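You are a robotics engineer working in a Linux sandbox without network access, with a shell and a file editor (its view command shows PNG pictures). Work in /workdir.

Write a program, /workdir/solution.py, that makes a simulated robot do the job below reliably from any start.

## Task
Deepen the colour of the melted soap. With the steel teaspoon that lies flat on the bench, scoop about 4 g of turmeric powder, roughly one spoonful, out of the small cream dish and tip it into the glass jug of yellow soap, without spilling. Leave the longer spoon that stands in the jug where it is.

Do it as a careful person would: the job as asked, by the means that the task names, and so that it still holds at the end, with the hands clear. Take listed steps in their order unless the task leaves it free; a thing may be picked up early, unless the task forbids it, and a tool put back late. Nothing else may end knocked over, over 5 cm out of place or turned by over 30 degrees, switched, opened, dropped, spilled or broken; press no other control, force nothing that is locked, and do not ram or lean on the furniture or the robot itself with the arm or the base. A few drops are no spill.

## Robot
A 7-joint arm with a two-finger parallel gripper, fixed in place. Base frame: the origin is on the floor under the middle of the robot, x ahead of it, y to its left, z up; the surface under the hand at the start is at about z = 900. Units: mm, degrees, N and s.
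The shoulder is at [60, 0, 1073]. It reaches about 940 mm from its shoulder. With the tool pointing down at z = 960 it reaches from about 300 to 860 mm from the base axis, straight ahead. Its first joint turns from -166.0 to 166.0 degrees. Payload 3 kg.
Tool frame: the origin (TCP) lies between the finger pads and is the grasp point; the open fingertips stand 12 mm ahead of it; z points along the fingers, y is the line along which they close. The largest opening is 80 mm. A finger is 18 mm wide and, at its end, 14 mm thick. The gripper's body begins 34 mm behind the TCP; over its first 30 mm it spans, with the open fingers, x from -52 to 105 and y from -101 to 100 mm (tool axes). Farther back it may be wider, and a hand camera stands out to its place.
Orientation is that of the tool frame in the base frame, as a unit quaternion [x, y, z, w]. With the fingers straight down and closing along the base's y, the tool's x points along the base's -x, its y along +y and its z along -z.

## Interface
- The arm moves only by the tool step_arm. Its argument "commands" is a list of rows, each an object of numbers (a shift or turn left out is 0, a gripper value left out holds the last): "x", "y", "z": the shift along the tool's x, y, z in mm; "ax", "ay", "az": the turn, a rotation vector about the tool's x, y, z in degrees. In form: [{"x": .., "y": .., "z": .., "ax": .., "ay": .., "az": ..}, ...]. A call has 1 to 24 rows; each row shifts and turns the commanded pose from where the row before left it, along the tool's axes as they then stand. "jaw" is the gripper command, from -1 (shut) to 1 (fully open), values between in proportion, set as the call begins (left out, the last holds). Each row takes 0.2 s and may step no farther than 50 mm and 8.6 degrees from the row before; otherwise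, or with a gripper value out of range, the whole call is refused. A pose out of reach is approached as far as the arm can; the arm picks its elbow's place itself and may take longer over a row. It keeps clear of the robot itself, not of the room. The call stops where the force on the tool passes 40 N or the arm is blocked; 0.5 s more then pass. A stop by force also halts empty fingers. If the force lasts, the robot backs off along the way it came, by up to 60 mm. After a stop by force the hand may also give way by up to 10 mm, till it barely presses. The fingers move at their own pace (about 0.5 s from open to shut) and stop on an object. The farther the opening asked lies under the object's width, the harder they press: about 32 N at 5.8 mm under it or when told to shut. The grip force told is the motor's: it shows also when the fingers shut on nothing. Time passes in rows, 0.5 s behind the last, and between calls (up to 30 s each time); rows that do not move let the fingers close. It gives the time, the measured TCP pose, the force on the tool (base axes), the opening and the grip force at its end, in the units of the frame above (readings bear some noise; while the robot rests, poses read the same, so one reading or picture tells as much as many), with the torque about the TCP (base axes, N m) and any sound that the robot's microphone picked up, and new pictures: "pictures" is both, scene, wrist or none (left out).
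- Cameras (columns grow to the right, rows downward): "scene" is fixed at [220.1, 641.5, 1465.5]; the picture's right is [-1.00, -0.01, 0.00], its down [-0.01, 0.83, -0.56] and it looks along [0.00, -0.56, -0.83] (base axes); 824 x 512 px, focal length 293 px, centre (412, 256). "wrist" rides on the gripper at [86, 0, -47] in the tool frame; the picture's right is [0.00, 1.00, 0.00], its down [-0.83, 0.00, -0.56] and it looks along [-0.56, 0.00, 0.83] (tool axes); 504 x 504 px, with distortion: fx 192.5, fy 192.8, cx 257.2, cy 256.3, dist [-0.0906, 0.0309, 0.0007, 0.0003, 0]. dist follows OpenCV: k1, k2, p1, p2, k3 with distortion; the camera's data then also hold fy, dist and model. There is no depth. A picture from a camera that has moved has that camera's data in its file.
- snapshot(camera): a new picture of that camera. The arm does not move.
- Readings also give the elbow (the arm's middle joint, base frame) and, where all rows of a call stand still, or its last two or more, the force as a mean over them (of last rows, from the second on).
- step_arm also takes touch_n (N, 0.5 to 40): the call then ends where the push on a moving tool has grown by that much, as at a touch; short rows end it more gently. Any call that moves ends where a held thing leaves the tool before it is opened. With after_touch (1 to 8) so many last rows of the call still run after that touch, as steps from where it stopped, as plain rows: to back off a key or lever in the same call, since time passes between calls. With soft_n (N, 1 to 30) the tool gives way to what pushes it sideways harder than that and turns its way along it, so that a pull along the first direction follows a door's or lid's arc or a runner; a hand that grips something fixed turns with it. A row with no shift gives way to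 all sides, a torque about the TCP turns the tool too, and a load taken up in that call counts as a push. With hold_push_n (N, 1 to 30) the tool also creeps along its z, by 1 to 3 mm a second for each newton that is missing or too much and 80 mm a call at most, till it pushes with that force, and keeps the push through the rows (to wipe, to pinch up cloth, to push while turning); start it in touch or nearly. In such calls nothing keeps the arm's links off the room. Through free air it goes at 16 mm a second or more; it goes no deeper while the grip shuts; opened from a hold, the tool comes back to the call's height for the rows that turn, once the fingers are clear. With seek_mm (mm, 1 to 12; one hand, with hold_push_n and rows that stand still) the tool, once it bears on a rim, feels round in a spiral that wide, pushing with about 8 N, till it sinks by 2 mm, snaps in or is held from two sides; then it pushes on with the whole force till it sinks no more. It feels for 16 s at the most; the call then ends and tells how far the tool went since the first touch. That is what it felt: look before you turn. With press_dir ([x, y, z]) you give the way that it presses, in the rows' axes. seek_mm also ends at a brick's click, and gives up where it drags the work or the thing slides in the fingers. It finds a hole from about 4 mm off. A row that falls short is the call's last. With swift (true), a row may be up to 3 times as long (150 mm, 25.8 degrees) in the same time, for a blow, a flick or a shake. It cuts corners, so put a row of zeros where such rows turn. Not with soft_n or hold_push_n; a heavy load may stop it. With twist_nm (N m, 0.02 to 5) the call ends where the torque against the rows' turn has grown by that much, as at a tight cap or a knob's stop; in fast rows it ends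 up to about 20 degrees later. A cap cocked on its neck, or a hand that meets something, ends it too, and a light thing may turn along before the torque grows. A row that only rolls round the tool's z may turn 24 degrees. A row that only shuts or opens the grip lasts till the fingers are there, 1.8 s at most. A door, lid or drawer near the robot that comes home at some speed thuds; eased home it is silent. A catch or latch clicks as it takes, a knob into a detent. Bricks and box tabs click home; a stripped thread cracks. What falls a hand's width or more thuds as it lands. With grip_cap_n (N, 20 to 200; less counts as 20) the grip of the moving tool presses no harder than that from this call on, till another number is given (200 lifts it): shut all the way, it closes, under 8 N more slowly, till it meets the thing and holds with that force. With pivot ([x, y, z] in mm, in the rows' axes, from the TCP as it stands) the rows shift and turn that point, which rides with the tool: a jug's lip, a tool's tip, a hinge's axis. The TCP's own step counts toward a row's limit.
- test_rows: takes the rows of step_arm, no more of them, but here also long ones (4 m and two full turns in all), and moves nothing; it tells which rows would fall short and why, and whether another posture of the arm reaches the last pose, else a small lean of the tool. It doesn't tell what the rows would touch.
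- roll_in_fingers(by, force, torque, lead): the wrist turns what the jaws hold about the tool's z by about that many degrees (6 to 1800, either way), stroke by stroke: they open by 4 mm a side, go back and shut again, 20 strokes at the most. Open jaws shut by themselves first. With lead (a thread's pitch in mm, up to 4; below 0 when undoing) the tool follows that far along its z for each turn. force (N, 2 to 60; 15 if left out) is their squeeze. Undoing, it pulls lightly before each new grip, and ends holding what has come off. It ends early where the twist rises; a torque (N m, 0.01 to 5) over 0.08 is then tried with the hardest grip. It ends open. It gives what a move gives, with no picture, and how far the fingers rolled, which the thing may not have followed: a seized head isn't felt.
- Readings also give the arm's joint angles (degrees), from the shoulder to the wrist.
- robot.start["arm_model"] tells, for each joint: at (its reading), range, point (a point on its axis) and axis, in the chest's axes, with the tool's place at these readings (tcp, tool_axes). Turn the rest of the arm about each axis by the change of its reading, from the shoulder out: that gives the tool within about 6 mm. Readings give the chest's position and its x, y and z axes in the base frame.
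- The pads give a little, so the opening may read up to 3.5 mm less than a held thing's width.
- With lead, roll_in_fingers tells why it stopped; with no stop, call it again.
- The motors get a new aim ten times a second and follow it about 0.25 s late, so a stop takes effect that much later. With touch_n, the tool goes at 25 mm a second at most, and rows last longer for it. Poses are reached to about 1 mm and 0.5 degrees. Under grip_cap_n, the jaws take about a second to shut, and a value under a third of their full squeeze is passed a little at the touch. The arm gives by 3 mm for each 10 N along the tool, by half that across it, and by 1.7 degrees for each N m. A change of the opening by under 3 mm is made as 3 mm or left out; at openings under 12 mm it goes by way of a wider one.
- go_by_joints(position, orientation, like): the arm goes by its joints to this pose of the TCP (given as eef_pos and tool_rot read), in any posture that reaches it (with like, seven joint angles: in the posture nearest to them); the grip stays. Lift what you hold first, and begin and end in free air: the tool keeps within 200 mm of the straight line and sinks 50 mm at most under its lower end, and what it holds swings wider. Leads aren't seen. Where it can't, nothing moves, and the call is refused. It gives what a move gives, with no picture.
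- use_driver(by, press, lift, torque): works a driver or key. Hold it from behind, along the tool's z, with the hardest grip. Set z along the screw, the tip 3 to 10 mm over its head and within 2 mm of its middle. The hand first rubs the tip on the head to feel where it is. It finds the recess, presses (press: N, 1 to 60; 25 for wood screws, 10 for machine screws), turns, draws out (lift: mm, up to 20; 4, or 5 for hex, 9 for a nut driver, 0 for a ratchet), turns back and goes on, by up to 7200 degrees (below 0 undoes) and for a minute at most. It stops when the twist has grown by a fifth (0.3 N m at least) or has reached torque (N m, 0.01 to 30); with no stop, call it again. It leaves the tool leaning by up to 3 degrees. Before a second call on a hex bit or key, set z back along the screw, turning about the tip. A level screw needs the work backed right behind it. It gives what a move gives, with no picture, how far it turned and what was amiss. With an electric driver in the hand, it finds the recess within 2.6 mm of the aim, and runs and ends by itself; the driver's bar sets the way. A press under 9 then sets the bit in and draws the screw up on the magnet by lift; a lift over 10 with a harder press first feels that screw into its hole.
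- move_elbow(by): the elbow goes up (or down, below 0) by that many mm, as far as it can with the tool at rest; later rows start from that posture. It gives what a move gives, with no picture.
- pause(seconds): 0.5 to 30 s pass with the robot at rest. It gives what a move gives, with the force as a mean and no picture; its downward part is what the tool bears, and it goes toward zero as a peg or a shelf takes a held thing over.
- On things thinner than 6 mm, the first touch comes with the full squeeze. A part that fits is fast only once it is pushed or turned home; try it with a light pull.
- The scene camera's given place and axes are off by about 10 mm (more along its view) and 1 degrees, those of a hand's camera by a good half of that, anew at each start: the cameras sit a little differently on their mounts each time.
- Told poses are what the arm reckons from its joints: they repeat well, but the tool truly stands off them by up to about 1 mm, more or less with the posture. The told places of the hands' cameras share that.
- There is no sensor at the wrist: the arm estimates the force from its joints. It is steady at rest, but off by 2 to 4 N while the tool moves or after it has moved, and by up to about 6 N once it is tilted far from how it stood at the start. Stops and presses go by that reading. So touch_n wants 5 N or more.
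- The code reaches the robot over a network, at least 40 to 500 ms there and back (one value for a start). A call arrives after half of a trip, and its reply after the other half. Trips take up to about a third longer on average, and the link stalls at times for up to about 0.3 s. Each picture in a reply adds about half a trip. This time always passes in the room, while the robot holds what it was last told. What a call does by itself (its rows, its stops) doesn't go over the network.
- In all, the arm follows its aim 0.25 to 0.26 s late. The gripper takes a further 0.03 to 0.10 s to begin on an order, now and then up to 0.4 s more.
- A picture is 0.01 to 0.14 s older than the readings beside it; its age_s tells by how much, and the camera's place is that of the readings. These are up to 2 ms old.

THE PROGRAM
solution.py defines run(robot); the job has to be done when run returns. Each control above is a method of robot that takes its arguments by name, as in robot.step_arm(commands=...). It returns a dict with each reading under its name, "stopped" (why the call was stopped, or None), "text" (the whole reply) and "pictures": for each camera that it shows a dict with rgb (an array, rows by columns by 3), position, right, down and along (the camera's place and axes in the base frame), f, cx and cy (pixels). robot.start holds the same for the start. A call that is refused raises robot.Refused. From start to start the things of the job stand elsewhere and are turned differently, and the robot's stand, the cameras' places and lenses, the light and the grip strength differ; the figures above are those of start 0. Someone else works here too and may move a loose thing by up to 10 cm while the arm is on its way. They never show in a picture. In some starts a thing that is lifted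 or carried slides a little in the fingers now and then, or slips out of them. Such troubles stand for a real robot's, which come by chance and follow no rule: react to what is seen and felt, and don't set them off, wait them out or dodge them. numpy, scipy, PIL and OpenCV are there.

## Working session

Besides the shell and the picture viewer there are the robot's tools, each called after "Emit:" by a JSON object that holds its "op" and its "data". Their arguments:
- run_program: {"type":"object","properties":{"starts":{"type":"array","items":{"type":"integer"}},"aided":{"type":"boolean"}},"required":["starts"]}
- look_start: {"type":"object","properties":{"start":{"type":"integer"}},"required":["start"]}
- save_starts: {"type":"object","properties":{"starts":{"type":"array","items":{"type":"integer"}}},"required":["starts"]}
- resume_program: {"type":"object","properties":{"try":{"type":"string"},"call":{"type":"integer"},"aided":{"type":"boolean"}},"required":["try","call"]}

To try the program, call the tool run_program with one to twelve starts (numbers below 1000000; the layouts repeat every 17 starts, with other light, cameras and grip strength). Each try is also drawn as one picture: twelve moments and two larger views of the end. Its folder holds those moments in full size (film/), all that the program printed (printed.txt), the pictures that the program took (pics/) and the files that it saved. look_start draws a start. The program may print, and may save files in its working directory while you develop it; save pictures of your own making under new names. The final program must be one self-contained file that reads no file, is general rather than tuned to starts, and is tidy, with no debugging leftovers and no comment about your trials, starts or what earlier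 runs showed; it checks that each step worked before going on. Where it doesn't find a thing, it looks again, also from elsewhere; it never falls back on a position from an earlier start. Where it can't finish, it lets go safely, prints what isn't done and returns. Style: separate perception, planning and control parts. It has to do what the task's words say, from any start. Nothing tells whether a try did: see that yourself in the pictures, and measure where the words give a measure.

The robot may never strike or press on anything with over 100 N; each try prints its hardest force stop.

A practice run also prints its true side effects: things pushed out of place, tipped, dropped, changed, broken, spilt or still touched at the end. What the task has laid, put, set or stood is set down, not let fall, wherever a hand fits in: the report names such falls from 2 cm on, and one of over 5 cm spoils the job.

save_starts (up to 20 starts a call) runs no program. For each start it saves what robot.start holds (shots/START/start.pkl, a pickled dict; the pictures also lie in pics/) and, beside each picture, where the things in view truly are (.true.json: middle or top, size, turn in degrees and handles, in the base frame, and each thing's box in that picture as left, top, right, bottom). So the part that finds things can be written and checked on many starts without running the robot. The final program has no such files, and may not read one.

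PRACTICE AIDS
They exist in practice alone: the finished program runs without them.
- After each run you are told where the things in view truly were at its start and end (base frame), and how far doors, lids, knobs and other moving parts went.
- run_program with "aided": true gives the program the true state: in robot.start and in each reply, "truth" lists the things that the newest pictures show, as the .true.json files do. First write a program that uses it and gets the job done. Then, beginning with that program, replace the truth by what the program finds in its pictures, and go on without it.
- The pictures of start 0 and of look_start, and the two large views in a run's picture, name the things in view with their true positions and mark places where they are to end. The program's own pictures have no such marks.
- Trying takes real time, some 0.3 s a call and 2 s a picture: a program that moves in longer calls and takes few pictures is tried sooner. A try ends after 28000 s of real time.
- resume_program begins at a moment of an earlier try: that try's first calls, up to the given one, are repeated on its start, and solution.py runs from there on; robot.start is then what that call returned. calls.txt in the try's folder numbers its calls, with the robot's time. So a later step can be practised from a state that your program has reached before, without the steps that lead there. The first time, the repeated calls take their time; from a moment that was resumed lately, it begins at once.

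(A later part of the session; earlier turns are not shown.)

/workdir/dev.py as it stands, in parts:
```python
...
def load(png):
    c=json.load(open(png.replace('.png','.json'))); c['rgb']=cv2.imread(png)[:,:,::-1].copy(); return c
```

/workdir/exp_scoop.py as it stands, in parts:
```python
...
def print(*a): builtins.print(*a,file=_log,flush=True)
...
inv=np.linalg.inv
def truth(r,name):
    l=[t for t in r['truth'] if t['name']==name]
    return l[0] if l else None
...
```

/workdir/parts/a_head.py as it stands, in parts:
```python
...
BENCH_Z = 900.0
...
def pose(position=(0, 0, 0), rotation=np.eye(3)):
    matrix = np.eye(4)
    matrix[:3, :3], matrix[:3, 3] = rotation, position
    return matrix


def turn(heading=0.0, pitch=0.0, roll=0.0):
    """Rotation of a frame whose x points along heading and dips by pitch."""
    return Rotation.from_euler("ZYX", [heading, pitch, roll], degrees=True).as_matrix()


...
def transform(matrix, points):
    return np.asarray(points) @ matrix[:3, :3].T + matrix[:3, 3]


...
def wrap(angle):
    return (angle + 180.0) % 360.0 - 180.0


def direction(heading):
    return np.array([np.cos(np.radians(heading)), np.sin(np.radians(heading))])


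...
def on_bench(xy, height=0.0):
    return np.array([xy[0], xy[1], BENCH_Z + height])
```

View /workdir/v/a.png

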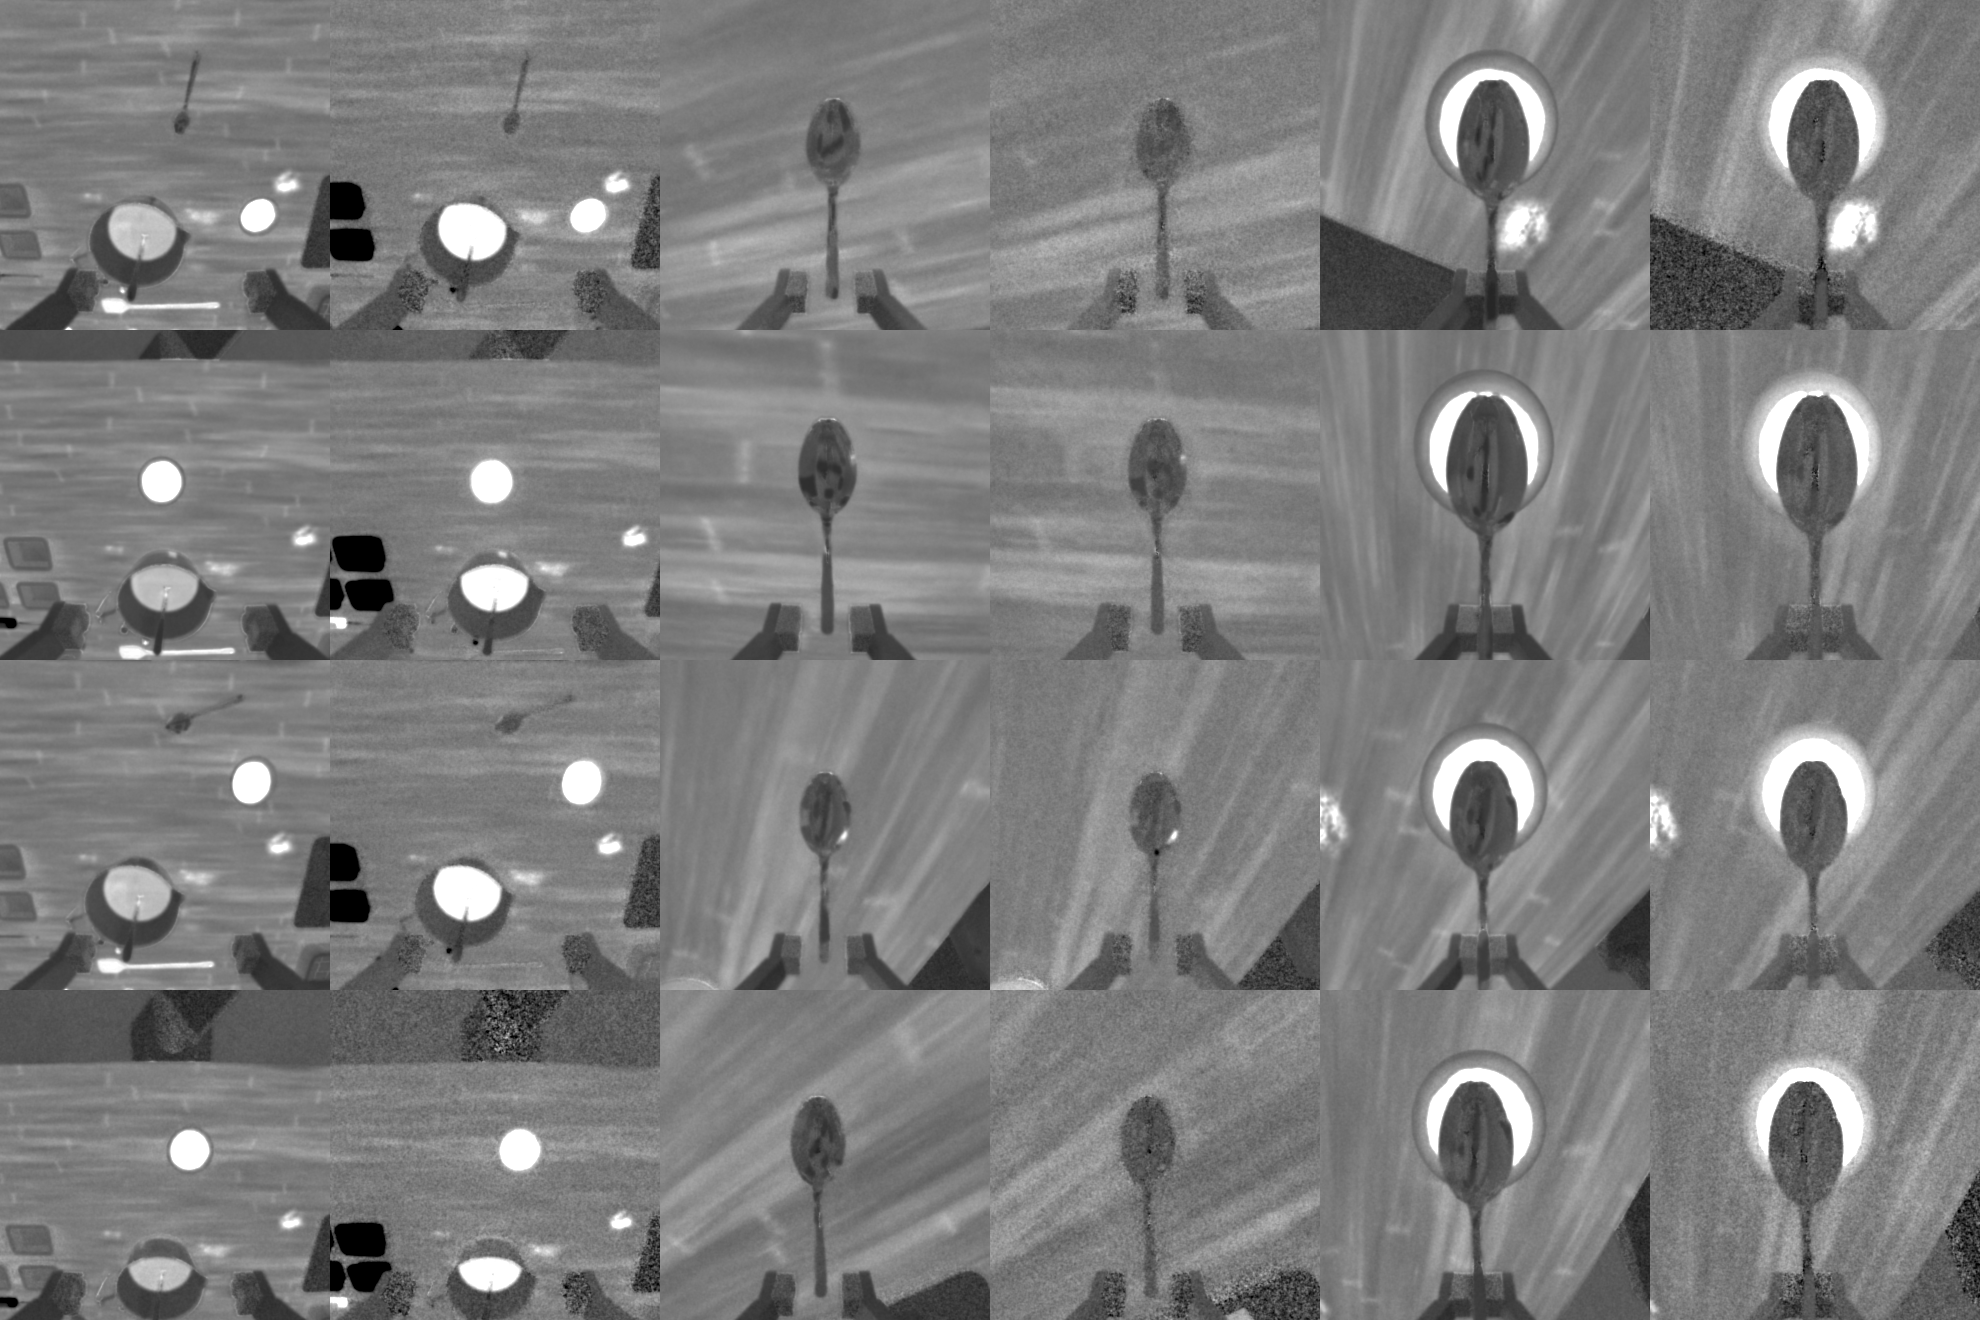

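```bash
cd /workdir && cat > parts/b_view.py <<'E'

# -------------------------------------------------------------- perception

class View:
    """A picture of the hand camera, split into colour measures that ignore shade.

    warmth is red over blue and tint is green over both, each taken relative to
    the wood of the bench, so that the camera's colour cast drops out.
    """
    FINGER_ROW = 296
    HAND_ROW = 392

    def __init__(self, picture, hand, mount):
        self.hand, self.mount = hand, mount
        axes = np.column_stack([picture[key] for key in ("right", "down", "along")])
        self.told = pose(picture["position"], Rotation.from_matrix(axes).as_matrix())
        self.focal = np.array([picture["f"], picture.get("fy", picture["f"])])
        self.centre = np.array([picture["cx"], picture["cy"]])
        self.distortion = np.array(picture.get("dist", np.zeros(5)), float)
        self.rgb = cv2.GaussianBlur(np.asarray(picture["rgb"], np.float32), (0, 0), 0.6)
        red, green, blue = np.moveaxis(np.log(self.rgb + 8), -1, 0)
        warmth, tint = red - blue, green - (red + blue) / 2
        bright = green > np.percentile(green, 60) - 0.35
        woody = bright & (warmth > 0.17) & (warmth < 0.55) & (np.abs(tint - 0.035) < 0.07)
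        if woody.sum() < 500:
            woody = bright
        self.warmth = warmth - np.median(warmth[woody])
        self.tint = tint - np.median(tint[woody])
        self.light = green - np.median(green[woody])
        self.wood = ((np.abs(smooth(self.warmth, 1) - 0.06) < 0.14)
                     & (np.abs(smooth(self.tint - 0.15 * self.warmth, 1.5)) < 0.03)
                     & (np.abs(self.light + 0.15) < 0.5))

    @property
    def camera(self):
        return self.told @ self.mount.correction

    def project(self, points):
        """Pixels of base-frame points; those out of the lens's field go far off."""
        local = transform(np.linalg.inv(self.camera), points)
        depth = np.maximum(local[..., 2], 1e-3)
        x, y = local[..., 0] / depth, local[..., 1] / depth
        outside = x * x + y * y > 4
        x, y = np.where(outside, 9, x), np.where(outside, 9, y)
        k1, k2, p1, p2, k3 = self.distortion
        r2 = np.minimum(x * x + y * y, 4)
        gain = 1 + r2 * (k1 + r2 * (k2 + r2 * k3))
        bent = np.stack([x * gain + 2 * p1 * x * y + p2 * (r2 + 2 * x * x),
                         y * gain + 2 * p2 * x * y + p1 * (r2 + 2 * y * y)], -1)
        return bent * self.focal + self.centre

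    def cast(self, pixels, height):
        """Where the rays of pixels meet the level plane that high over the bench."""
        lens = np.array([[self.focal[0], 0, self.centre[0]], [0, self.focal[1], self.centre[1]], [0, 0, 1]])
        flat = cv2.undistortPointsIter(np.asarray(pixels, float).reshape(-1, 1, 2), lens, self.distortion,
                                       None, None, (cv2.TERM_CRITERIA_COUNT, 15, 0))[:, 0]
        camera = self.camera
        rays = np.column_stack([flat, np.ones(len(flat))]) @ camera[:3, :3].T
        drop = BENCH_Z + height - camera[2, 3]
        return camera[:2, 3] + rays[:, :2] * (drop / np.minimum(rays[:, 2:], -0.05))

    def shows(self, points, last_row=HAND_ROW, margin=3):
        column, row = np.moveaxis(self.project(points), -1, 0)
        return (column > margin) & (column < self.rgb.shape[1] - margin) & (row > margin) & (row < last_row)


def smooth(image, sigma):
    return cv2.GaussianBlur(np.asarray(image, np.float32), (0, 0), sigma)


def sample(image, pixels, outside=0.0):
    """Image values at fractional pixels."""
    return ndimage.map_coordinates(np.asarray(image, np.float32), [pixels[..., 1], pixels[..., 0]],
                                   order=1, cval=outside)


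class BenchGrid:
    """Square cells over the part of the bench that the arm can reach."""
    LOW, HIGH = np.array([-500.0, -700.0]), np.array([1100.0, 1100.0])

    def __init__(self, cell, low=LOW, high=HIGH):
        self.cell, self.low = cell, np.asarray(low, float)
        self.x, self.y = np.meshgrid(np.arange(low[0], high[0], cell), np.arange(low[1], high[1], cell))

    def points(self, height=0.0):
        return np.stack([self.x, self.y, np.full_like(self.x, BENCH_Z + height)], -1)

    def cells(self, xy):
        return (np.asarray(xy)[..., :2] - self.low) / self.cell

    def from_above(self, view, images, height=0.0, last_row=View.HAND_ROW):
        """Images of a view as if seen straight from above, zero where it shows nothing."""
        pixels = view.project(self.points(height)).astype(np.float32)
        return [cv2.remap(np.asarray(image[:last_row], np.float32), pixels, None, cv2.INTER_LINEAR)
                for image in images]


class CameraMount:
    """How the hand camera truly sits, found by making the wood grain agree between views."""
    PRIOR = np.array([6.0, 6.0, 6.0, 0.015, 0.015, 0.015])
    SCALES = ((5.0, 8.0, 5), (4.0, 4.0, 4), (2.0, 2.0, 3))

    def __init__(self):
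        self.offset = np.zeros(6)
        self.agreement = 0.0

    @property
    def correction(self):
        return pose(self.offset[:3], Rotation.from_rotvec(self.offset[3:]).as_matrix())

    def calibrate(self, views, first_scale=0):
        spots = np.array([view.camera[:2, 3] for view in views])
        for cell, blur, rounds in self.SCALES[first_scale:]:
            grid = BenchGrid(cell, spots.min(0) - 280, spots.max(0) + 280)
            for _ in range(rounds):
                self._improve(views, grid, blur / cell)

    def _improve(self, views, grid, blur):
        grain, weight = map(np.array, zip(*[self._grain(view, grid, blur) for view in views]))
        shared = weight.sum(0) >= 2
        if shared.sum() < 200:
            return
        points, weight = grid.points()[shared], weight[:, shared]
        slopes = np.array([self._slopes(view, image, grid.cell, shared, points)
                           for view, image in zip(views, grain)])
        grain = grain[:, shared]
        share = weight / weight.sum(0)
        misfit = grain - (share * grain).sum(0)
        slopes = slopes - (share[..., None] * slopes).sum(0)
        spread = 1.48 * np.median(np.abs(misfit[weight > 0]))
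        trust = weight / (1 + (misfit / (2 * spread)) ** 2) / (spread * 4 * blur) ** 2
        normal = np.einsum("vp,vpi,vpj->ij", trust, slopes, slopes, optimize=True)
        pull = np.einsum("vp,vpi,vp->i", trust, slopes, misfit, optimize=True)
        self.offset = self.offset - np.linalg.solve(normal + np.diag(self.PRIOR ** -2),
                                                    pull + self.offset * self.PRIOR ** -2)
        self.agreement = 1 - (weight * misfit ** 2 / (1 - share + 1e-6)).sum() / (weight * grain ** 2).sum()

    @staticmethod
    def _grain(view, grid, blur):
        """Band-passed warmth of the bare wood, and where it is valid."""
        bare = ndimage.binary_erosion(view.wood, iterations=3)
        warmth, valid = grid.from_above(view, [view.warmth, bare], last_row=View.FINGER_ROW)
        valid = (valid > 0.99) & (np.hypot(grid.x - view.camera[0, 3], grid.y - view.camera[1, 3])
                                  < 1.4 * (view.camera[2, 3] - BENCH_Z))
        fine, wide = [smooth(warmth * valid, s) / np.maximum(smooth(valid, s), 1e-3) for s in (blur, 3 * blur)]
        return fine - wide, (smooth(valid, 2 * blur) > 0.93).astype(np.float32)

    @staticmethod
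    def _slopes(view, grain, cell, shared, points):
        """Change of the grain at each bench point for a small shift and turn of the camera."""
        camera = view.camera
        ray = points - camera[:3, 3]
        along_y, along_x = [slope[shared] for slope in np.gradient(grain, cell)]
        rise = -(along_x * ray[:, 0] + along_y * ray[:, 1]) / ray[:, 2]
        push = -np.column_stack([along_x, along_y, rise])
        return np.hstack([push @ camera[:3, :3], np.cross(ray, push) @ camera[:3, :3]])

E
cat > dv.py <<'E'
import glob,pickle,time,sys
for _f in sorted(glob.glob('parts/[a-h]_*.py')): exec(open(_f).read())
np.set_printoptions(precision=2,suppress=True,linewidth=200)
def loadv(f,mount):
    last,r=pickle.load(open(f,'rb'))
    v=View(r['pictures']['wrist'],pose(last['eef_pos'],Rotation.from_quat(last['tool_rot']).as_matrix()),mount)
    v.truth={t['name']:t for t in r.get('truth',[])}; v.tag=f.split('_')[-1][:-4]; v.last=last; v.file=f
    return v
def loadrun(d):
    m=CameraMount(); return m,[loadv(f,m) for f in sorted(glob.glob(d+'/snap*.pkl'))]
def off(m): return np.r_[m.offset[:3],np.degrees(m.offset[3:])]
E
cat > t2.py <<'E'
exec(open('dv.py').read())
for s in (1,9,12,16):
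    m,V=loadrun(f'runs/010_start{s}')
    for name,sel in (('survey',V[:3]),('s+3',V[:6]),('all',[v for v in V if v.tag in('survey','jug','dish','spoon','spoonside','hover')])):
        m.offset[:]=0; t=time.time(); m.calibrate(sel); a=off(m); m.calibrate(sel,2); print(s,name,a,off(m)-a,round(m.agreement,2),round(time.time()-t,1))
E
python t2.py
```

```text
1 survey [ 7.74  3.83 -7.94  0.07 -0.5  -1.03] [ 0.01  0.09 -0.03  0.    0.   -0.  ] 0.95 0.7
1 s+3 [-0.02  4.94 -8.93 -0.02 -0.79 -0.15] [-0.    0.   -0.01  0.   -0.    0.  ] 0.93 1.2
1 all [-0.06  4.84 -8.98 -0.04 -0.79 -0.15] [ 0.  0. -0.  0. -0. -0.] 0.93 1.7
9 survey [-0.33  2.19  0.15 -0.27 -0.2  -0.27] [-0.01  0.15 -0.07 -0.   -0.    0.  ] 0.97 0.5
9 s+3 [ 1.21  3.88 -1.17 -0.4  -0.12 -0.45] [ 0. -0.  0. -0.  0. -0.] 0.96 1.1
9 all [ 1.16  3.79 -1.23 -0.43 -0.11 -0.45] [ 0.01 -0.02  0.   -0.    0.   -0.  ] 0.96 1.8
12 survey [ -0.86   3.12 -15.36  -0.24   0.08   0.18] [ 0.    0.12 -0.05 -0.   -0.   -0.  ] 0.96 0.5
12 s+3 [  2.35   0.56 -14.33  -0.27   0.17  -0.18] [ 0.01  0.01 -0.    0.   -0.   -0.  ] 0.95 1.0
12 all [  2.42   0.54 -14.28  -0.27   0.16  -0.19] [ 0.01 -0.   -0.    0.   -0.   -0.  ] 0.95 1.7
16 survey [-3.03  1.14 -6.82  0.08  0.44  0.82] [-0.    0.05 -0.03 -0.   -0.    0.  ] 0.89 0.5
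16 s+3 [ 3.83 -0.85 -6.75 -0.04  0.75  0.01] [ 0.01 -0.   -0.01  0.   -0.   -0.  ] 0.89 1.2
16 all [ 3.82 -0.88 -6.8  -0.05  0.75  0.  ] [ 0.01 -0.02 -0.01 -0.   -0.   -0.  ] 0.9 2.0
```

```bash
cd /workdir && cat > t3.py <<'E'
exec(open('dv.py').read())
for s in (1,9,12,16):
    m,V=loadrun(f'runs/010_start{s}')
    sel=[v for v in V if v.tag in('survey','jug','dish','spoon','spoonside','hover')]
    m.calibrate(sel); f0=sel[0].focal.copy(); o=m.offset.copy(); c0=sel[0].centre.copy()
    print(s,f0,c0,sel[0].distortion, transform(np.linalg.inv(sel[0].hand),sel[0].told[:3,3]))
    for k in (.99,.995,1,1.005,1.01):
        for v in sel: v.focal=f0*k
        m.offset=o.copy(); m.calibrate(sel,2); m.calibrate(sel,2); print('  f',k,off(m),round(m.agreement,4))
    for v in sel: v.focal=f0
    for z in (897,903):
        BENCH_Z=z; m.offset=o.copy(); m.calibrate(sel,2); m.calibrate(sel,2); print('  z',z,off(m),round(m.agreement,4))
    BENCH_Z=900
E
python t3.py
```

```text
1 [192.5 192.8] [257.2 256.3] [-0.09  0.03  0.    0.    0.  ] [ 84.78  -0.37 -46.84]
  f 0.99 [-0.5   5.09 -6.7  -0.02 -0.73 -0.13] 0.9202
  f 0.995 [-0.27  4.94 -7.82 -0.03 -0.76 -0.14] 0.9282
  f 1 [-0.06  4.84 -8.98 -0.04 -0.79 -0.15] 0.9313
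  f 1.005 [  0.13   4.75 -10.15  -0.05  -0.82  -0.15] 0.9303
  f 1.01 [  0.37   4.59 -11.28  -0.07  -0.85  -0.17] 0.9246
  z 897 [-0.17  3.97 -6.27 -0.05 -0.79 -0.13] 0.9294
  z 903 [  0.02   5.75 -11.69  -0.03  -0.78  -0.16] 0.9261
9 [192.5 192.8] [257.2 256.3] [-0.09  0.03  0.    0.    0.  ] [ 85.    1.1 -46.9]
  f 0.99 [ 1.11  3.45  1.04 -0.53 -0.12 -0.44] 0.9503
  f 0.995 [ 1.12  3.65 -0.08 -0.48 -0.12 -0.44] 0.9585
  f 1 [ 1.17  3.76 -1.23 -0.43 -0.11 -0.45] 0.9616
  f 1.005 [ 1.22  3.85 -2.41 -0.39 -0.11 -0.46] 0.9592
  f 1.01 [ 1.22  4.02 -3.59 -0.34 -0.11 -0.47] 0.9523
  z 897 [ 1.09  3.15  1.59 -0.39 -0.11 -0.45] 0.9571
  z 903 [ 1.29  4.38 -4.03 -0.46 -0.12 -0.46] 0.9571
12 [192.5 192.8] [257.2 256.3] [-0.09  0.03  0.    0.    0.  ] [ 84.98  -1.12 -46.37]
  f 0.99 [  2.29   0.98 -12.2   -0.26   0.17  -0.17] 0.9377
  f 0.995 [  2.36   0.73 -13.23  -0.26   0.17  -0.18] 0.9443
  f 1 [  2.43   0.54 -14.29  -0.27   0.16  -0.19] 0.946
  f 1.005 [  2.5    0.35 -15.35  -0.27   0.16  -0.2 ] 0.9427
  f 1.01 [  2.56   0.12 -16.4   -0.28   0.16  -0.21] 0.9349
  z 897 [  2.05  -0.26 -11.79  -0.3    0.16  -0.15] 0.9269
  z 903 [  2.78   1.4  -16.85  -0.23   0.16  -0.22] 0.9392
16 [192.5 192.8] [257.2 256.3] [-0.09  0.03  0.    0.    0.  ] [ 85.    -0.71 -46.6 ]
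  f 0.99 [ 3.73 -0.96 -4.6  -0.09  0.73  0.03] 0.8888
  f 0.995 [ 3.78 -0.91 -5.68 -0.07  0.74  0.02] 0.8982
  f 1 [ 3.84 -0.91 -6.81 -0.05  0.75  0.  ] 0.9023
  f 1.005 [ 3.9  -0.93 -7.96 -0.03  0.76 -0.01] 0.9012
  f 1.01 [ 3.95 -0.9  -9.04 -0.02  0.77 -0.03] 0.8946
  z 897 [ 3.87 -1.73 -4.01 -0.03  0.75  0.  ] 0.8952
  z 903 [ 3.79 -0.03 -9.6  -0.06  0.75  0.01] 0.8921
```

```bash
cd /workdir && cat > parts/c_vessel.py <<'E'

@dataclass(frozen=True)
class Vessel:
    """A round vessel: its contents show where their disc lies within the rim."""
    name: str
    level: float
    fill_radius: float
    height: float
    mouth_radius: float
    outer_radius: float
    contents: callable


def powder_mask(view):
    return view.warmth > 0.75


def soap_mask(view):
    return (smooth(view.tint, 0.8) > 0.055) & (view.warmth > 0.1) & (view.warmth < 0.7) & (view.light > -0.6)


DISH = Vessel("dish of turmeric", 23.5, 34.0, 32.0, 37.5, 41.0, powder_mask)
JUG = Vessel("jug of soap", 22.0, 69.0, 108.0, 74.0, 80.0, soap_mask)


@dataclass
class Sighting:
    centre: np.ndarray
    misfit: float
    coverage: float

    @property
    def quality(self):
        return self.coverage / (0.5 + self.misfit)


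def convex_outline(blob, view):
    """Pixels round the convex hull of a blob, without those that the frame or the hand cuts off."""
    contour = max(cv2.findContours(blob.astype(np.uint8), cv2.RETR_EXTERNAL, cv2.CHAIN_APPROX_NONE)[0], key=len)
    hull = cv2.convexHull(contour)
    pixels = contour[:, 0].astype(float)
    pixels = pixels[[cv2.pointPolygonTest(hull, tuple(pixel), True) < 1.2 for pixel in pixels]]
    outward = pixels - pixels.mean(0)
    pixels += 0.5 * outward / (np.linalg.norm(outward, axis=1, keepdims=True) + 1e-6)
    return pixels[(pixels.min(1) > 2) & (pixels[:, 0] < view.rgb.shape[1] - 3) & (pixels[:, 1] < View.HAND_ROW - 3)]


def fit_vessel(view, vessel, blob):
    """Place a vessel so that its contents would have the outline of the blob."""
    outline = convex_outline(blob, view)
    if len(outline) < 25:
        return None
    low, high = view.cast(outline, vessel.level), view.cast(outline, vessel.height)
    if not 0.8 < np.ptp(low, axis=0).max() / vessel.fill_radius < 2.8:
        return None

    def gaps(centre):
        return np.maximum(np.linalg.norm(low - centre, axis=1) - vessel.fill_radius,
                          np.linalg.norm(high - centre, axis=1) - vessel.mouth_radius)

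    fit = least_squares(gaps, (low.mean(0) + high.mean(0)) / 2, loss="cauchy")
    ring = np.array([direction(angle) for angle in range(0, 360, 15)])
    inside = np.concatenate([fit.x + ring * vessel.fill_radius * share for share in (0.3, 0.6, 0.85)])
    pixels = view.project([on_bench(xy, vessel.level) for xy in inside])
    open_to_view = np.linalg.norm(view.cast(pixels, vessel.height) - fit.x, axis=1) < vessel.mouth_radius - 2
    coverage = (sample(blob, pixels) * open_to_view).mean()
    filled = coverage / max(open_to_view.mean(), 1e-3)
    misfit = np.percentile(np.abs(fit.fun), 70) * 40 / vessel.mouth_radius
    return Sighting(fit.x, misfit, coverage) if filled > 0.6 and coverage > 0.25 and misfit < 1.6 else None


def sight_vessel(view, vessel):
    """The most convincing appearance of a vessel in one view, or None."""
    mask = vessel.contents(view)
    mask[View.HAND_ROW:] = False
    labels, count = ndimage.label(ndimage.binary_closing(ndimage.binary_opening(mask), iterations=2))
    sizes = np.bincount(labels.ravel())
    sightings = [fit_vessel(view, vessel, labels == label) for label in range(1, count + 1) if sizes[label] > 120]
    return max(filter(None, sightings), key=lambda sighting: sighting.quality, default=None)


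def find_vessel(views, vessel):
    """Centre of a vessel from the view that shows it best, or None."""
    sightings = list(filter(None, (sight_vessel(view, vessel) for view in views)))
    return max(sightings, key=lambda sighting: sighting.quality).centre if sightings else None


def find_stirrer(views, jug):
    """Bearing from the jug's centre of the long spoon that leans on its rim."""
    bearings = np.arange(0, 360, 3)
    along = np.linspace(0, 1, 16)[:, None]
    scores = np.zeros(len(bearings))
    for view in views:
        for index, angle in enumerate(bearings):
            line = on_bench(jug, 38) + along * np.append(62 * direction(angle), 70)
            side = np.append(9 * direction(angle + 90), 0)
            if view.shows(line).all():
                for image in (view.light, view.warmth):
                    middle, left, right = [sample(image, view.project(line + k * side)) for k in (0, 1, -1)]
                    scores[index] += np.minimum(np.minimum(abs(middle - left), abs(middle - right)), 0.3).mean()
    return bearings[ndimage.gaussian_filter1d(scores, 1, mode="wrap").argmax()]

E
cat > t4.py <<'E'
exec(open('dv.py').read())
for s in (1,9,12,16):
    m,V=loadrun(f'runs/010_start{s}')
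    m.calibrate([v for v in V if v.tag in('survey','jug','dish','spoon','spoonside','hover')])
    T={}
    for v in V[::-1]: T.update(v.truth)
    J=T['glass measuring jug']; jug=np.array(J['centre'][:2])+20.5*direction(J['yaw']); dish=np.array(T['small dish']['centre'][:2])
    print(s,'stirrer',find_stirrer(V[:4],jug),T['stirring spoon']['yaw']+180,[find_stirrer([v],jug) for v in V[:4]])
    for v in V:
        o=[]
        for ves,t in ((DISH,dish),(JUG,jug)):
            g=sight_vessel(v,ves); o.append('%-40s'%(f'{g.centre-t} m{g.misfit:.2f} c{g.coverage:.2f}' if g else '-'))
        if o[0][0]!='-' or o[1][0]!='-': print('  %-10s'%v.tag,*o)
E
python t4.py
```

```text
1 stirrer 39 33.0 [np.int64(150), np.int64(42), np.int64(33), np.int64(39)]
  survey     -                                        [ 1.14 -0.61] m1.34 c0.89               
  jug        -                                        [2.81 4.01] m0.51 c0.99                 
9 stirrer 42 33.0 [np.int64(162), np.int64(45), np.int64(276), np.int64(42)]
  jug        -                                        [0.96 4.91] m0.58 c0.98                 
12 stirrer 39 33.0 [np.int64(153), np.int64(42), np.int64(33), np.int64(39)]
  survey     -                                        [ 1.7  -0.47] m1.39 c0.89               
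  jug        -                                        [2.69 3.55] m0.62 c0.95                 
  spoonside  [ 0.13 -1.08] m1.50 c0.82                -                                       
16 stirrer 36 33.0 [np.int64(171), np.int64(42), np.int64(30), np.int64(36)]
  jug        -                                        [3.41 4.36] m0.70 c0.95                 
```

```bash
cd /workdir && cat > t5.py <<'E'
exec(open('dv.py').read())
data={'d':[],'j':[]}; C={'d':[],'j':[]}; ims=[]
for k,s in enumerate((1,9,12,16)):
    m,V=loadrun(f'runs/010_start{s}')
    m.calibrate([v for v in V if v.tag in('survey','jug','dish','spoon','spoonside','hover')])
    T={}
    for v in V[::-1]: T.update(v.truth)
    J=T['glass measuring jug']; jug=np.array(J['centre'][:2])+20.5*direction(J['yaw']); dish=np.array(T['small dish']['centre'][:2])
    for key,ves,c in (('d',DISH,dish),('j',JUG,jug)):
        C[key].append(c)
        for v in V:
            if v.tag not in('survey','jug','dish','spoon','spoonside','hover'): continue
            ring=np.array([on_bench(c+direction(a)*ves.fill_radius,ves.level) for a in range(0,360,30)])
            if not v.shows(ring,310).all(): continue
            mask=ves.contents(v); lab,n=ndimage.label(ndimage.binary_closing(ndimage.binary_opening(mask),iterations=2))
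            q=v.project(.6*ring+.4*on_bench(c,ves.level)).round().astype(int); l=lab[q[:,1],q[:,0]]; l=l[l>0]
            if len(l)<4: continue
            o=convex_outline(lab==np.bincount(l).argmax(),v); data[key].append((k,v,o))
            if k==0:
                im=np.clip(v.rgb[:,:,::-1],0,255).astype(np.uint8); cc=o.mean(0).round().astype(int); im=cv2.resize(cv2.getRectSubPix(im,(120,120),tuple(map(float,cc))),None,fx=3,fy=3)
                for p in o: cv2.circle(im,tuple(((p-cc+59.5+.5)*3-.5).round().astype(int)),0,(0,0,255))
                ims.append(im)
for key,ves in (('d',DISH),('j',JUG)):
    def res(p,split=False):
        out=[]
        for k,v,o in data[key]:
            c=C[key][k]+p[3+2*k:5+2*k]
            out.append(np.maximum(np.linalg.norm(v.cast(o,p[0])-c,axis=1)-p[1],np.linalg.norm(v.cast(o,ves.height)-c,axis=1)-p[2]))
        return out if split else np.concatenate(out)
    f=least_squares(res,np.r_[ves.level,ves.fill_radius,ves.mouth_radius,np.zeros(8)],loss='cauchy',diff_step=None)
    print(key,f.x); print([(k,v.tag,round(np.median(r),1),round(r.std(),1)) for (k,v,o),r in zip(data[key],res(f.x,True))].__repr__().replace('np.float64',''))
cv2.imwrite('v/a.png',np.hstack(ims[:7]))
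E
python t5.py
```

```text
d [21.14 32.49 36.49  1.42  0.58  0.13  0.99  1.08  0.36  1.15  0.8 ]
[(0, 'survey', (-0.9), (0.7)), (0, 'survey', (-1.1), (0.9)), (0, 'dish', (0.2), (0.5)), (0, 'spoon', (0.8), (0.7)), (0, 'spoonside', (-0.4), (1.1)), (1, 'survey', (-0.0), (0.6)), (1, 'survey', (-0.3), (0.6)), (1, 'survey', (-0.0), (0.5)), (1, 'jug', (0.3), (0.5)), (1, 'dish', (0.5), (0.4)), (2, 'survey', (-0.4), (0.6)), (2, 'survey', (-0.8), (0.6)), (2, 'jug', (-0.4), (0.6)), (2, 'dish', (0.0), (0.4)), (3, 'survey', (-0.5), (0.6)), (3, 'survey', (-0.4), (0.6)), (3, 'survey', (-0.1), (0.7)), (3, 'jug', (0.2), (0.6)), (3, 'dish', (0.3), (0.5))]
j [33.55 66.18 74.03  1.29  0.04  0.12  0.77  1.38 -0.31  2.39 -0.02]
[(0, 'survey', (0.1), (1.1)), (0, 'survey', (-0.6), (0.9)), (0, 'jug', (0.1), (0.6)), (1, 'jug', (0.2), (0.4)), (2, 'survey', (-0.1), (1.0)), (2, 'survey', (-0.7), (0.7)), (2, 'jug', (-0.2), (0.5)), (3, 'jug', (0.3), (0.5))]
```

View /workdir/v/a.png

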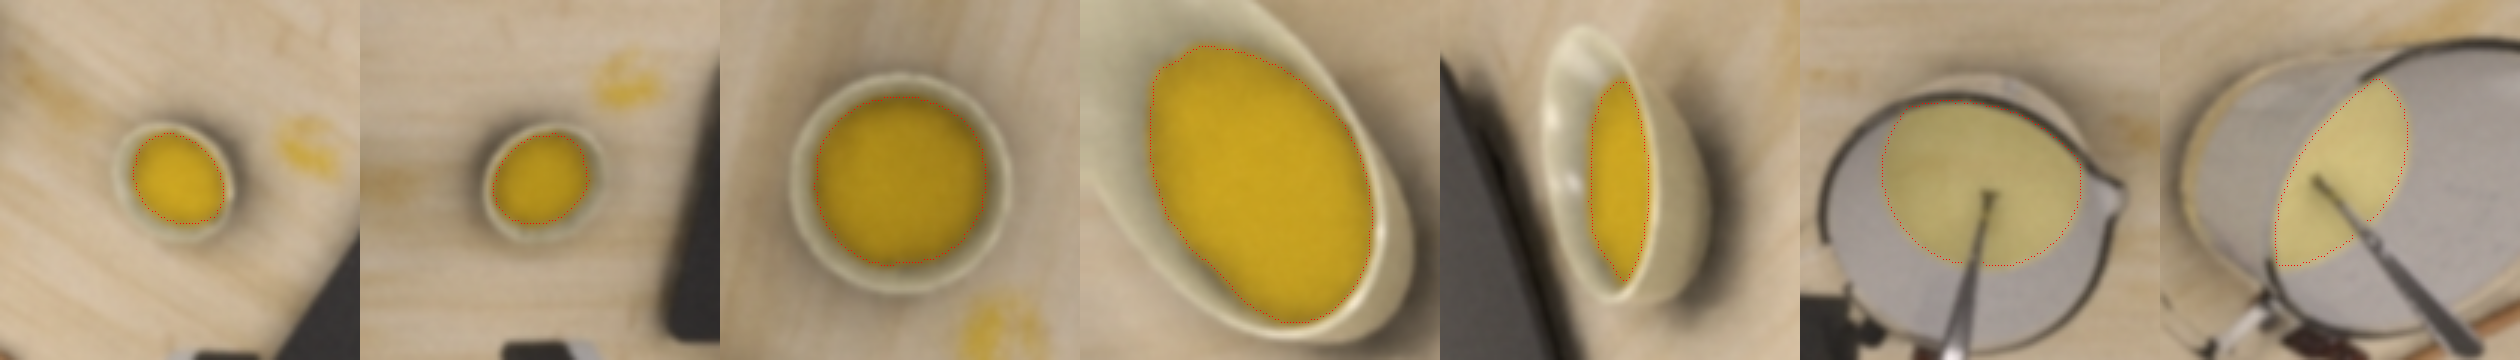

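```bash
cd /workdir && python - <<'E'
import re
p='parts/c_vessel.py'; s=open(p).read()
s=s.replace('view.warmth > 0.75','view.warmth > 0.55').replace('23.5, 34.0, 32.0, 37.5, 41.0','21.2, 33.0, 32.0, 37.0, 41.0').replace('22.0, 69.0, 108.0, 74.0, 80.0','33.5, 66.2, 108.0, 74.0, 80.0')
s=s.replace('line = on_bench(jug, 38) + along * np.append(62 * direction(angle), 70)','line = on_bench(jug + 15 * direction(angle), 45) + along * np.append(55 * direction(angle), 62)')
open(p,'w').write(s)
p='parts/b_view.py'; s=open(p).read()
s=s.replace('''        self.wood = (''','''        self.colour = np.exp(self.light) * (1 - np.exp(-self.warmth - STEEL_GAP)) / (1 - np.exp(-STEEL_GAP))
        self.wood = (''')
s=s.replace('''    the wood of the bench, so that the camera's colour cast drops out.
''','''    the wood of the bench, so that the camera's colour cast drops out. colour is
    1 on wood and 0 on steel, however dark or bright its reflections are.
''')
s=s.replace('''class View:''','''STEEL_GAP = 0.17


class View:''')
open(p,'w').write(s)
E
cat > parts/d_spoon.py <<'E'

class Teaspoon:
    """Shape of the teaspoon lying flat: origin on the bench under its middle, x towards the bowl."""
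    # Along its length: x, half width, height of the edge.
    EDGE = np.array([
        (-70, 1.5, 1.5), (-67, 4.2, 1.5), (-60, 4.8, 1.5), (-50, 4.8, 2.0), (-35, 4.2, 4.5), (-20, 3.5, 8.0),
        (0, 2.7, 12.0), (15, 2.4, 13.5), (22, 2.4, 13.5), (27, 3.5, 13.0), (32, 9.5, 12.6), (38, 13.0, 12.2),
        (46, 14.5, 11.7), (55, 13.0, 11.0), (62, 10.0, 10.6), (67, 6.0, 10.2), (70, 2.0, 10.0)])
    TIP = np.array([70.0, 0.0, 10.0])
    BOWL = np.array([49.0, 0.0, 11.0])

    @classmethod
    def edge(cls, x, side):
        """Points of the upper face at x; side runs from -1 on the right edge to 1 on the left."""
        width, height = PchipInterpolator(cls.EDGE[:, 0], cls.EDGE[:, 1:])(x).T
        return np.stack(np.broadcast_arrays(x, side * width, height), -1)

    @classmethod
    def outline(cls):
        """Evenly spaced points once round the edge, anticlockwise."""
        x = np.linspace(-70, 70, 281)
        ring = np.vstack([cls.edge(x, -1), cls.edge(x[::-1], 1), cls.edge(x[:1], -1)])
        run = np.append(0, np.cumsum(np.linalg.norm(np.diff(ring, axis=0), axis=1)))
        return np.column_stack([np.interp(np.linspace(0, run[-1], 160, endpoint=False), run, axis) for axis in ring.T])

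    @classmethod
    def lying(cls, x, y, heading, roll=0.0):
        """Pose on the bench, rocked sideways on its bowl by roll."""
        return pose(on_bench((x, y), 8), turn(heading)) @ pose(rotation=turn(0, 0, roll)) @ pose((0, 0, -8))


def outward_normals(ring):
    """Normals of a closed line that runs anticlockwise in right-handed axes."""
    tangent = np.roll(ring, -1, 0) - np.roll(ring, 1, 0)
    return tangent[:, 1::-1] * [1, -1] / (np.linalg.norm(tangent[:, :2], axis=1, keepdims=True) + 1e-9)


def spot_spoon(view):
    """Rough (score, x, y, heading) of the best match of a steel spoon shape with bare wood around it."""
    reach = 1.7 * (view.camera[2, 3] - BENCH_Z) + 80
    grid = BenchGrid(2.0, view.camera[:2, 3] - reach, view.camera[:2, 3] + reach)
    bare = view.wood.astype(np.float32)
    shade = smooth(view.light * bare, 6) / np.maximum(smooth(bare, 6), 1e-3)
    odd = np.maximum(-view.warmth / 0.12, (np.abs(view.light - shade) - 0.1) / 0.35)
    steel = np.clip(odd, 0, 1) * (view.warmth < 0.1)
    steel, bare = grid.from_above(view, [steel, bare], 8)
    blobs = smooth(steel, 3) * np.minimum(smooth(bare, 16), 0.5)
    peaks = np.argwhere((blobs == cv2.dilate(blobs, np.ones((9, 9)))) & (blobs > 0.1))
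    peaks = peaks[np.argsort(-blobs[tuple(peaks.T)])[:60], ::-1].astype(float)
    if not len(peaks):
        return None
    outline = Teaspoon.outline()
    parts = [Teaspoon.edge(np.linspace(-64, 22, 20), 0),
             np.vstack([Teaspoon.edge(np.linspace(33, 64, 6), side) for side in (-0.6, 0, 0.6)]),
             (outline[:, :2] + 8 * outward_normals(outline))[::3]]
    parts = [(part[:, :2] - Teaspoon.BOWL[:2]) / grid.cell for part in parts]

    def rate(bowls, headings):
        turns = np.array([turn(heading)[:2, :2] for heading in headings])
        handle, bowl, ring = [bowls[:, None, None] + np.einsum("hij,pj->hpi", turns, part) for part in parts]
        scores = np.sqrt(sample(steel, handle).mean(-1) * sample(steel, bowl).mean(-1)) * sample(bare, ring).mean(-1) ** 2
        return scores.max(1), headings[scores.argmax(1)]

    shifts = np.mgrid[-3:4, -3:4].reshape(2, -1).T
    scores, headings = rate(peaks, np.arange(0, 360, 2))
    best = (0.0,)
    for index in np.argsort(-scores)[:6]:
        near, turned = rate(peaks[index] + shifts, headings[index] + np.arange(-10, 10.5))
        pick = near.argmax()
        bowl = grid.low + (peaks[index] + shifts[pick]) * grid.cell
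        best = max(best, (near[pick], *(bowl - Teaspoon.BOWL[0] * direction(turned[pick])), turned[pick]))
    return best if best[0] > 0.3 else None


def measure_edges(view, points, reach):
    """For a spoon outline: pixels of the nearest steel edges, their normals and their clarity."""
    pixels = view.project(points)
    normals = -outward_normals(pixels)
    steps = np.arange(-reach - 2, reach + 2.01, 0.25)
    profile = sample(np.minimum(view.colour, 6), pixels[:, None] + steps[:, None] * normals[:, None])
    rise = ndimage.gaussian_filter1d(profile, 2.5, axis=1, order=1, mode="nearest") * 4
    best = (rise * np.exp(-0.5 * (steps / reach) ** 2))[:, 4:-4].argmax(1) + 4
    before, peak, after = [rise[np.arange(len(rise)), best + k] for k in (-1, 0, 1)]
    shift = steps[best] + 0.125 * np.clip((after - before) / np.maximum(2 * peak - before - after, 1e-6), -2, 2)
    return pixels + shift[:, None] * normals, normals, np.clip(peak / 0.2, 0, 1) * view.shows(points)


def fit_outline(views, place, start, spread, part=lambda outline: np.ones(len(outline), bool), reaches=(6, 4, 2.5, 2)):
    """Fit the values of place(view, values), the spoon's pose, to its edges in the views.

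    Returns the values and the share of the outline that a clear edge confirms.
    """
    outline = Teaspoon.outline()
    used, values = part(outline), np.array(start, float)
    for reach in reaches:
        edges = [measure_edges(view, transform(place(view, values), outline), reach) for view in views]

        def gaps(trial):
            return np.array([((view.project(transform(place(view, trial), outline)) - pixels) * normals).sum(1)
                             for view, (pixels, normals, _) in zip(views, edges)])[:, used]

        clarity = np.array([edge[2] for edge in edges])[:, used]
        values = least_squares(lambda trial: np.append(gaps(trial) * clarity, (trial - start) / spread),
                               values, loss="cauchy", f_scale=reach / 4, x_scale=spread).x
    return values, ((np.abs(gaps(values)) < 1.2) & (clarity > 0.4)).mean()

E
cat > t6.py <<'E'
exec(open('dv.py').read())
ims=[]
for s in (1,9,12,16):
    m,V=loadrun(f'runs/010_start{s}')
    m.calibrate([v for v in V if v.tag in('survey','jug','dish','spoon','spoonside','hover')])
    print(s)
    for v in V:
        if v.tag not in('survey','jug','dish','spoon','spoonside','hover'): continue
        t0=time.time(); g=spot_spoon(v); t=v.truth.get('teaspoon'); t1=time.time()
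        tr=np.array(t['centre'][:2]+[t['yaw']]) if t else np.zeros(3)
        if g is None: print('  ',v.tag,None,t and t['box']); continue
        val,q=fit_outline([v],lambda view,x:Teaspoon.lying(*x),np.r_[g[1:],0],np.array([10,10,10,10.]))
        d=np.array(g[1:])-tr; d[2]=wrap(d[2]); e=val-np.r_[tr,0]; e[2]=wrap(e[2])
        print('  %-10s %.2f'%(v.tag,g[0]),d,e,'q%.2f'%q,t and t['tilt'],'%.2f %.2f'%(t1-t0,time.time()-t1))
        if v.tag=='hover':
            o=v.project(transform(Teaspoon.lying(*val),Teaspoon.outline())); cc=((o.min(0)+o.max(0))/2).round()
            for src in (np.clip(v.rgb[:,:,::-1],0,255).astype(np.uint8),cv2.cvtColor(np.clip(v.colour*110+60,0,255).astype(np.uint8),cv2.COLOR_GRAY2BGR)):
                im=cv2.resize(cv2.getRectSubPix(src,(71,231),tuple(map(float,cc))),None,fx=3,fy=3,interpolation=cv2.INTER_CUBIC)
                for p in o: cv2.circle(im,tuple(((p-cc+[35,115]+.5)*3-.5).round().astype(int)),0,(0,0,255),2)
                ims.append(im)
cv2.imwrite('v/a.png',np.hstack(ims))
E
python t6.py
```

```text
1
  survey     0.85 [ 0.39 -0.47 -3.  ] [ 0.75  0.33  0.19 -3.94] q0.97 0 0.14 0.03
  survey     0.95 [3.2  1.05 1.  ] [-0.61 -0.56  0.87  3.71] q0.97 0 0.13 0.03
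  survey     0.87 [1.1  0.74 2.  ] [ 1.09 -0.97 -0.63 -4.18] q0.97 0 0.13 0.03
  jug        0.92 [2.75 1.91 2.  ] [ 1.07 -0.34 -0.16 -2.17] q0.99 0 0.11 0.02
  dish       0.71 [ 2.31  0.49 -3.  ] [-0.48  0.31  0.66  2.04] q0.86 0 0.09 0.03
  spoon      0.98 [2.57 1.09 1.  ] [ 0.45 -0.75 -0.24 -2.28] q0.96 0 0.08 0.03
  spoonside  0.94 [ 1.3   0.48 -5.  ] [ 1.11  1.36  0.6  -1.99] q0.92 0 0.06 0.03
  spoonside  0.95 [1.78 1.26 3.  ] [ 0.98 -1.2  -0.22 -2.18] q0.89 0 0.06 0.03
  hover      0.94 [3.73 1.67 0.  ] [ 1.41 -0.53 -0.1  -1.98] q0.86 0 0.05 0.03
9
  survey     0.85 [ 1.25  3.29 -1.  ] [0.2  1.82 0.68 2.78] q0.98 0 0.11 0.03
  survey     0.42 [ 903.45 -419.88    0.  ] [ 895.79 -422.17  -10.9    24.84] q0.44 0 0.11 0.07
  survey     0.47 [ 888.77 -548.18  -92.  ] [ 890.96 -551.71  -89.31   39.88] q0.49 0 0.11 0.03
  jug        0.40 [ 643.88 -116.36 -155.  ] [ 639.88 -127.34 -153.77   -0.13] q0.29 0 0.10 0.03Traceback (most recent call last):
  File "/workdir/t6.py", line 11, in <module>
    if g is None: print('  ',v.tag,None,t and t['box']); continue
                                              ~^^^^^^^
KeyError: 'box'
```

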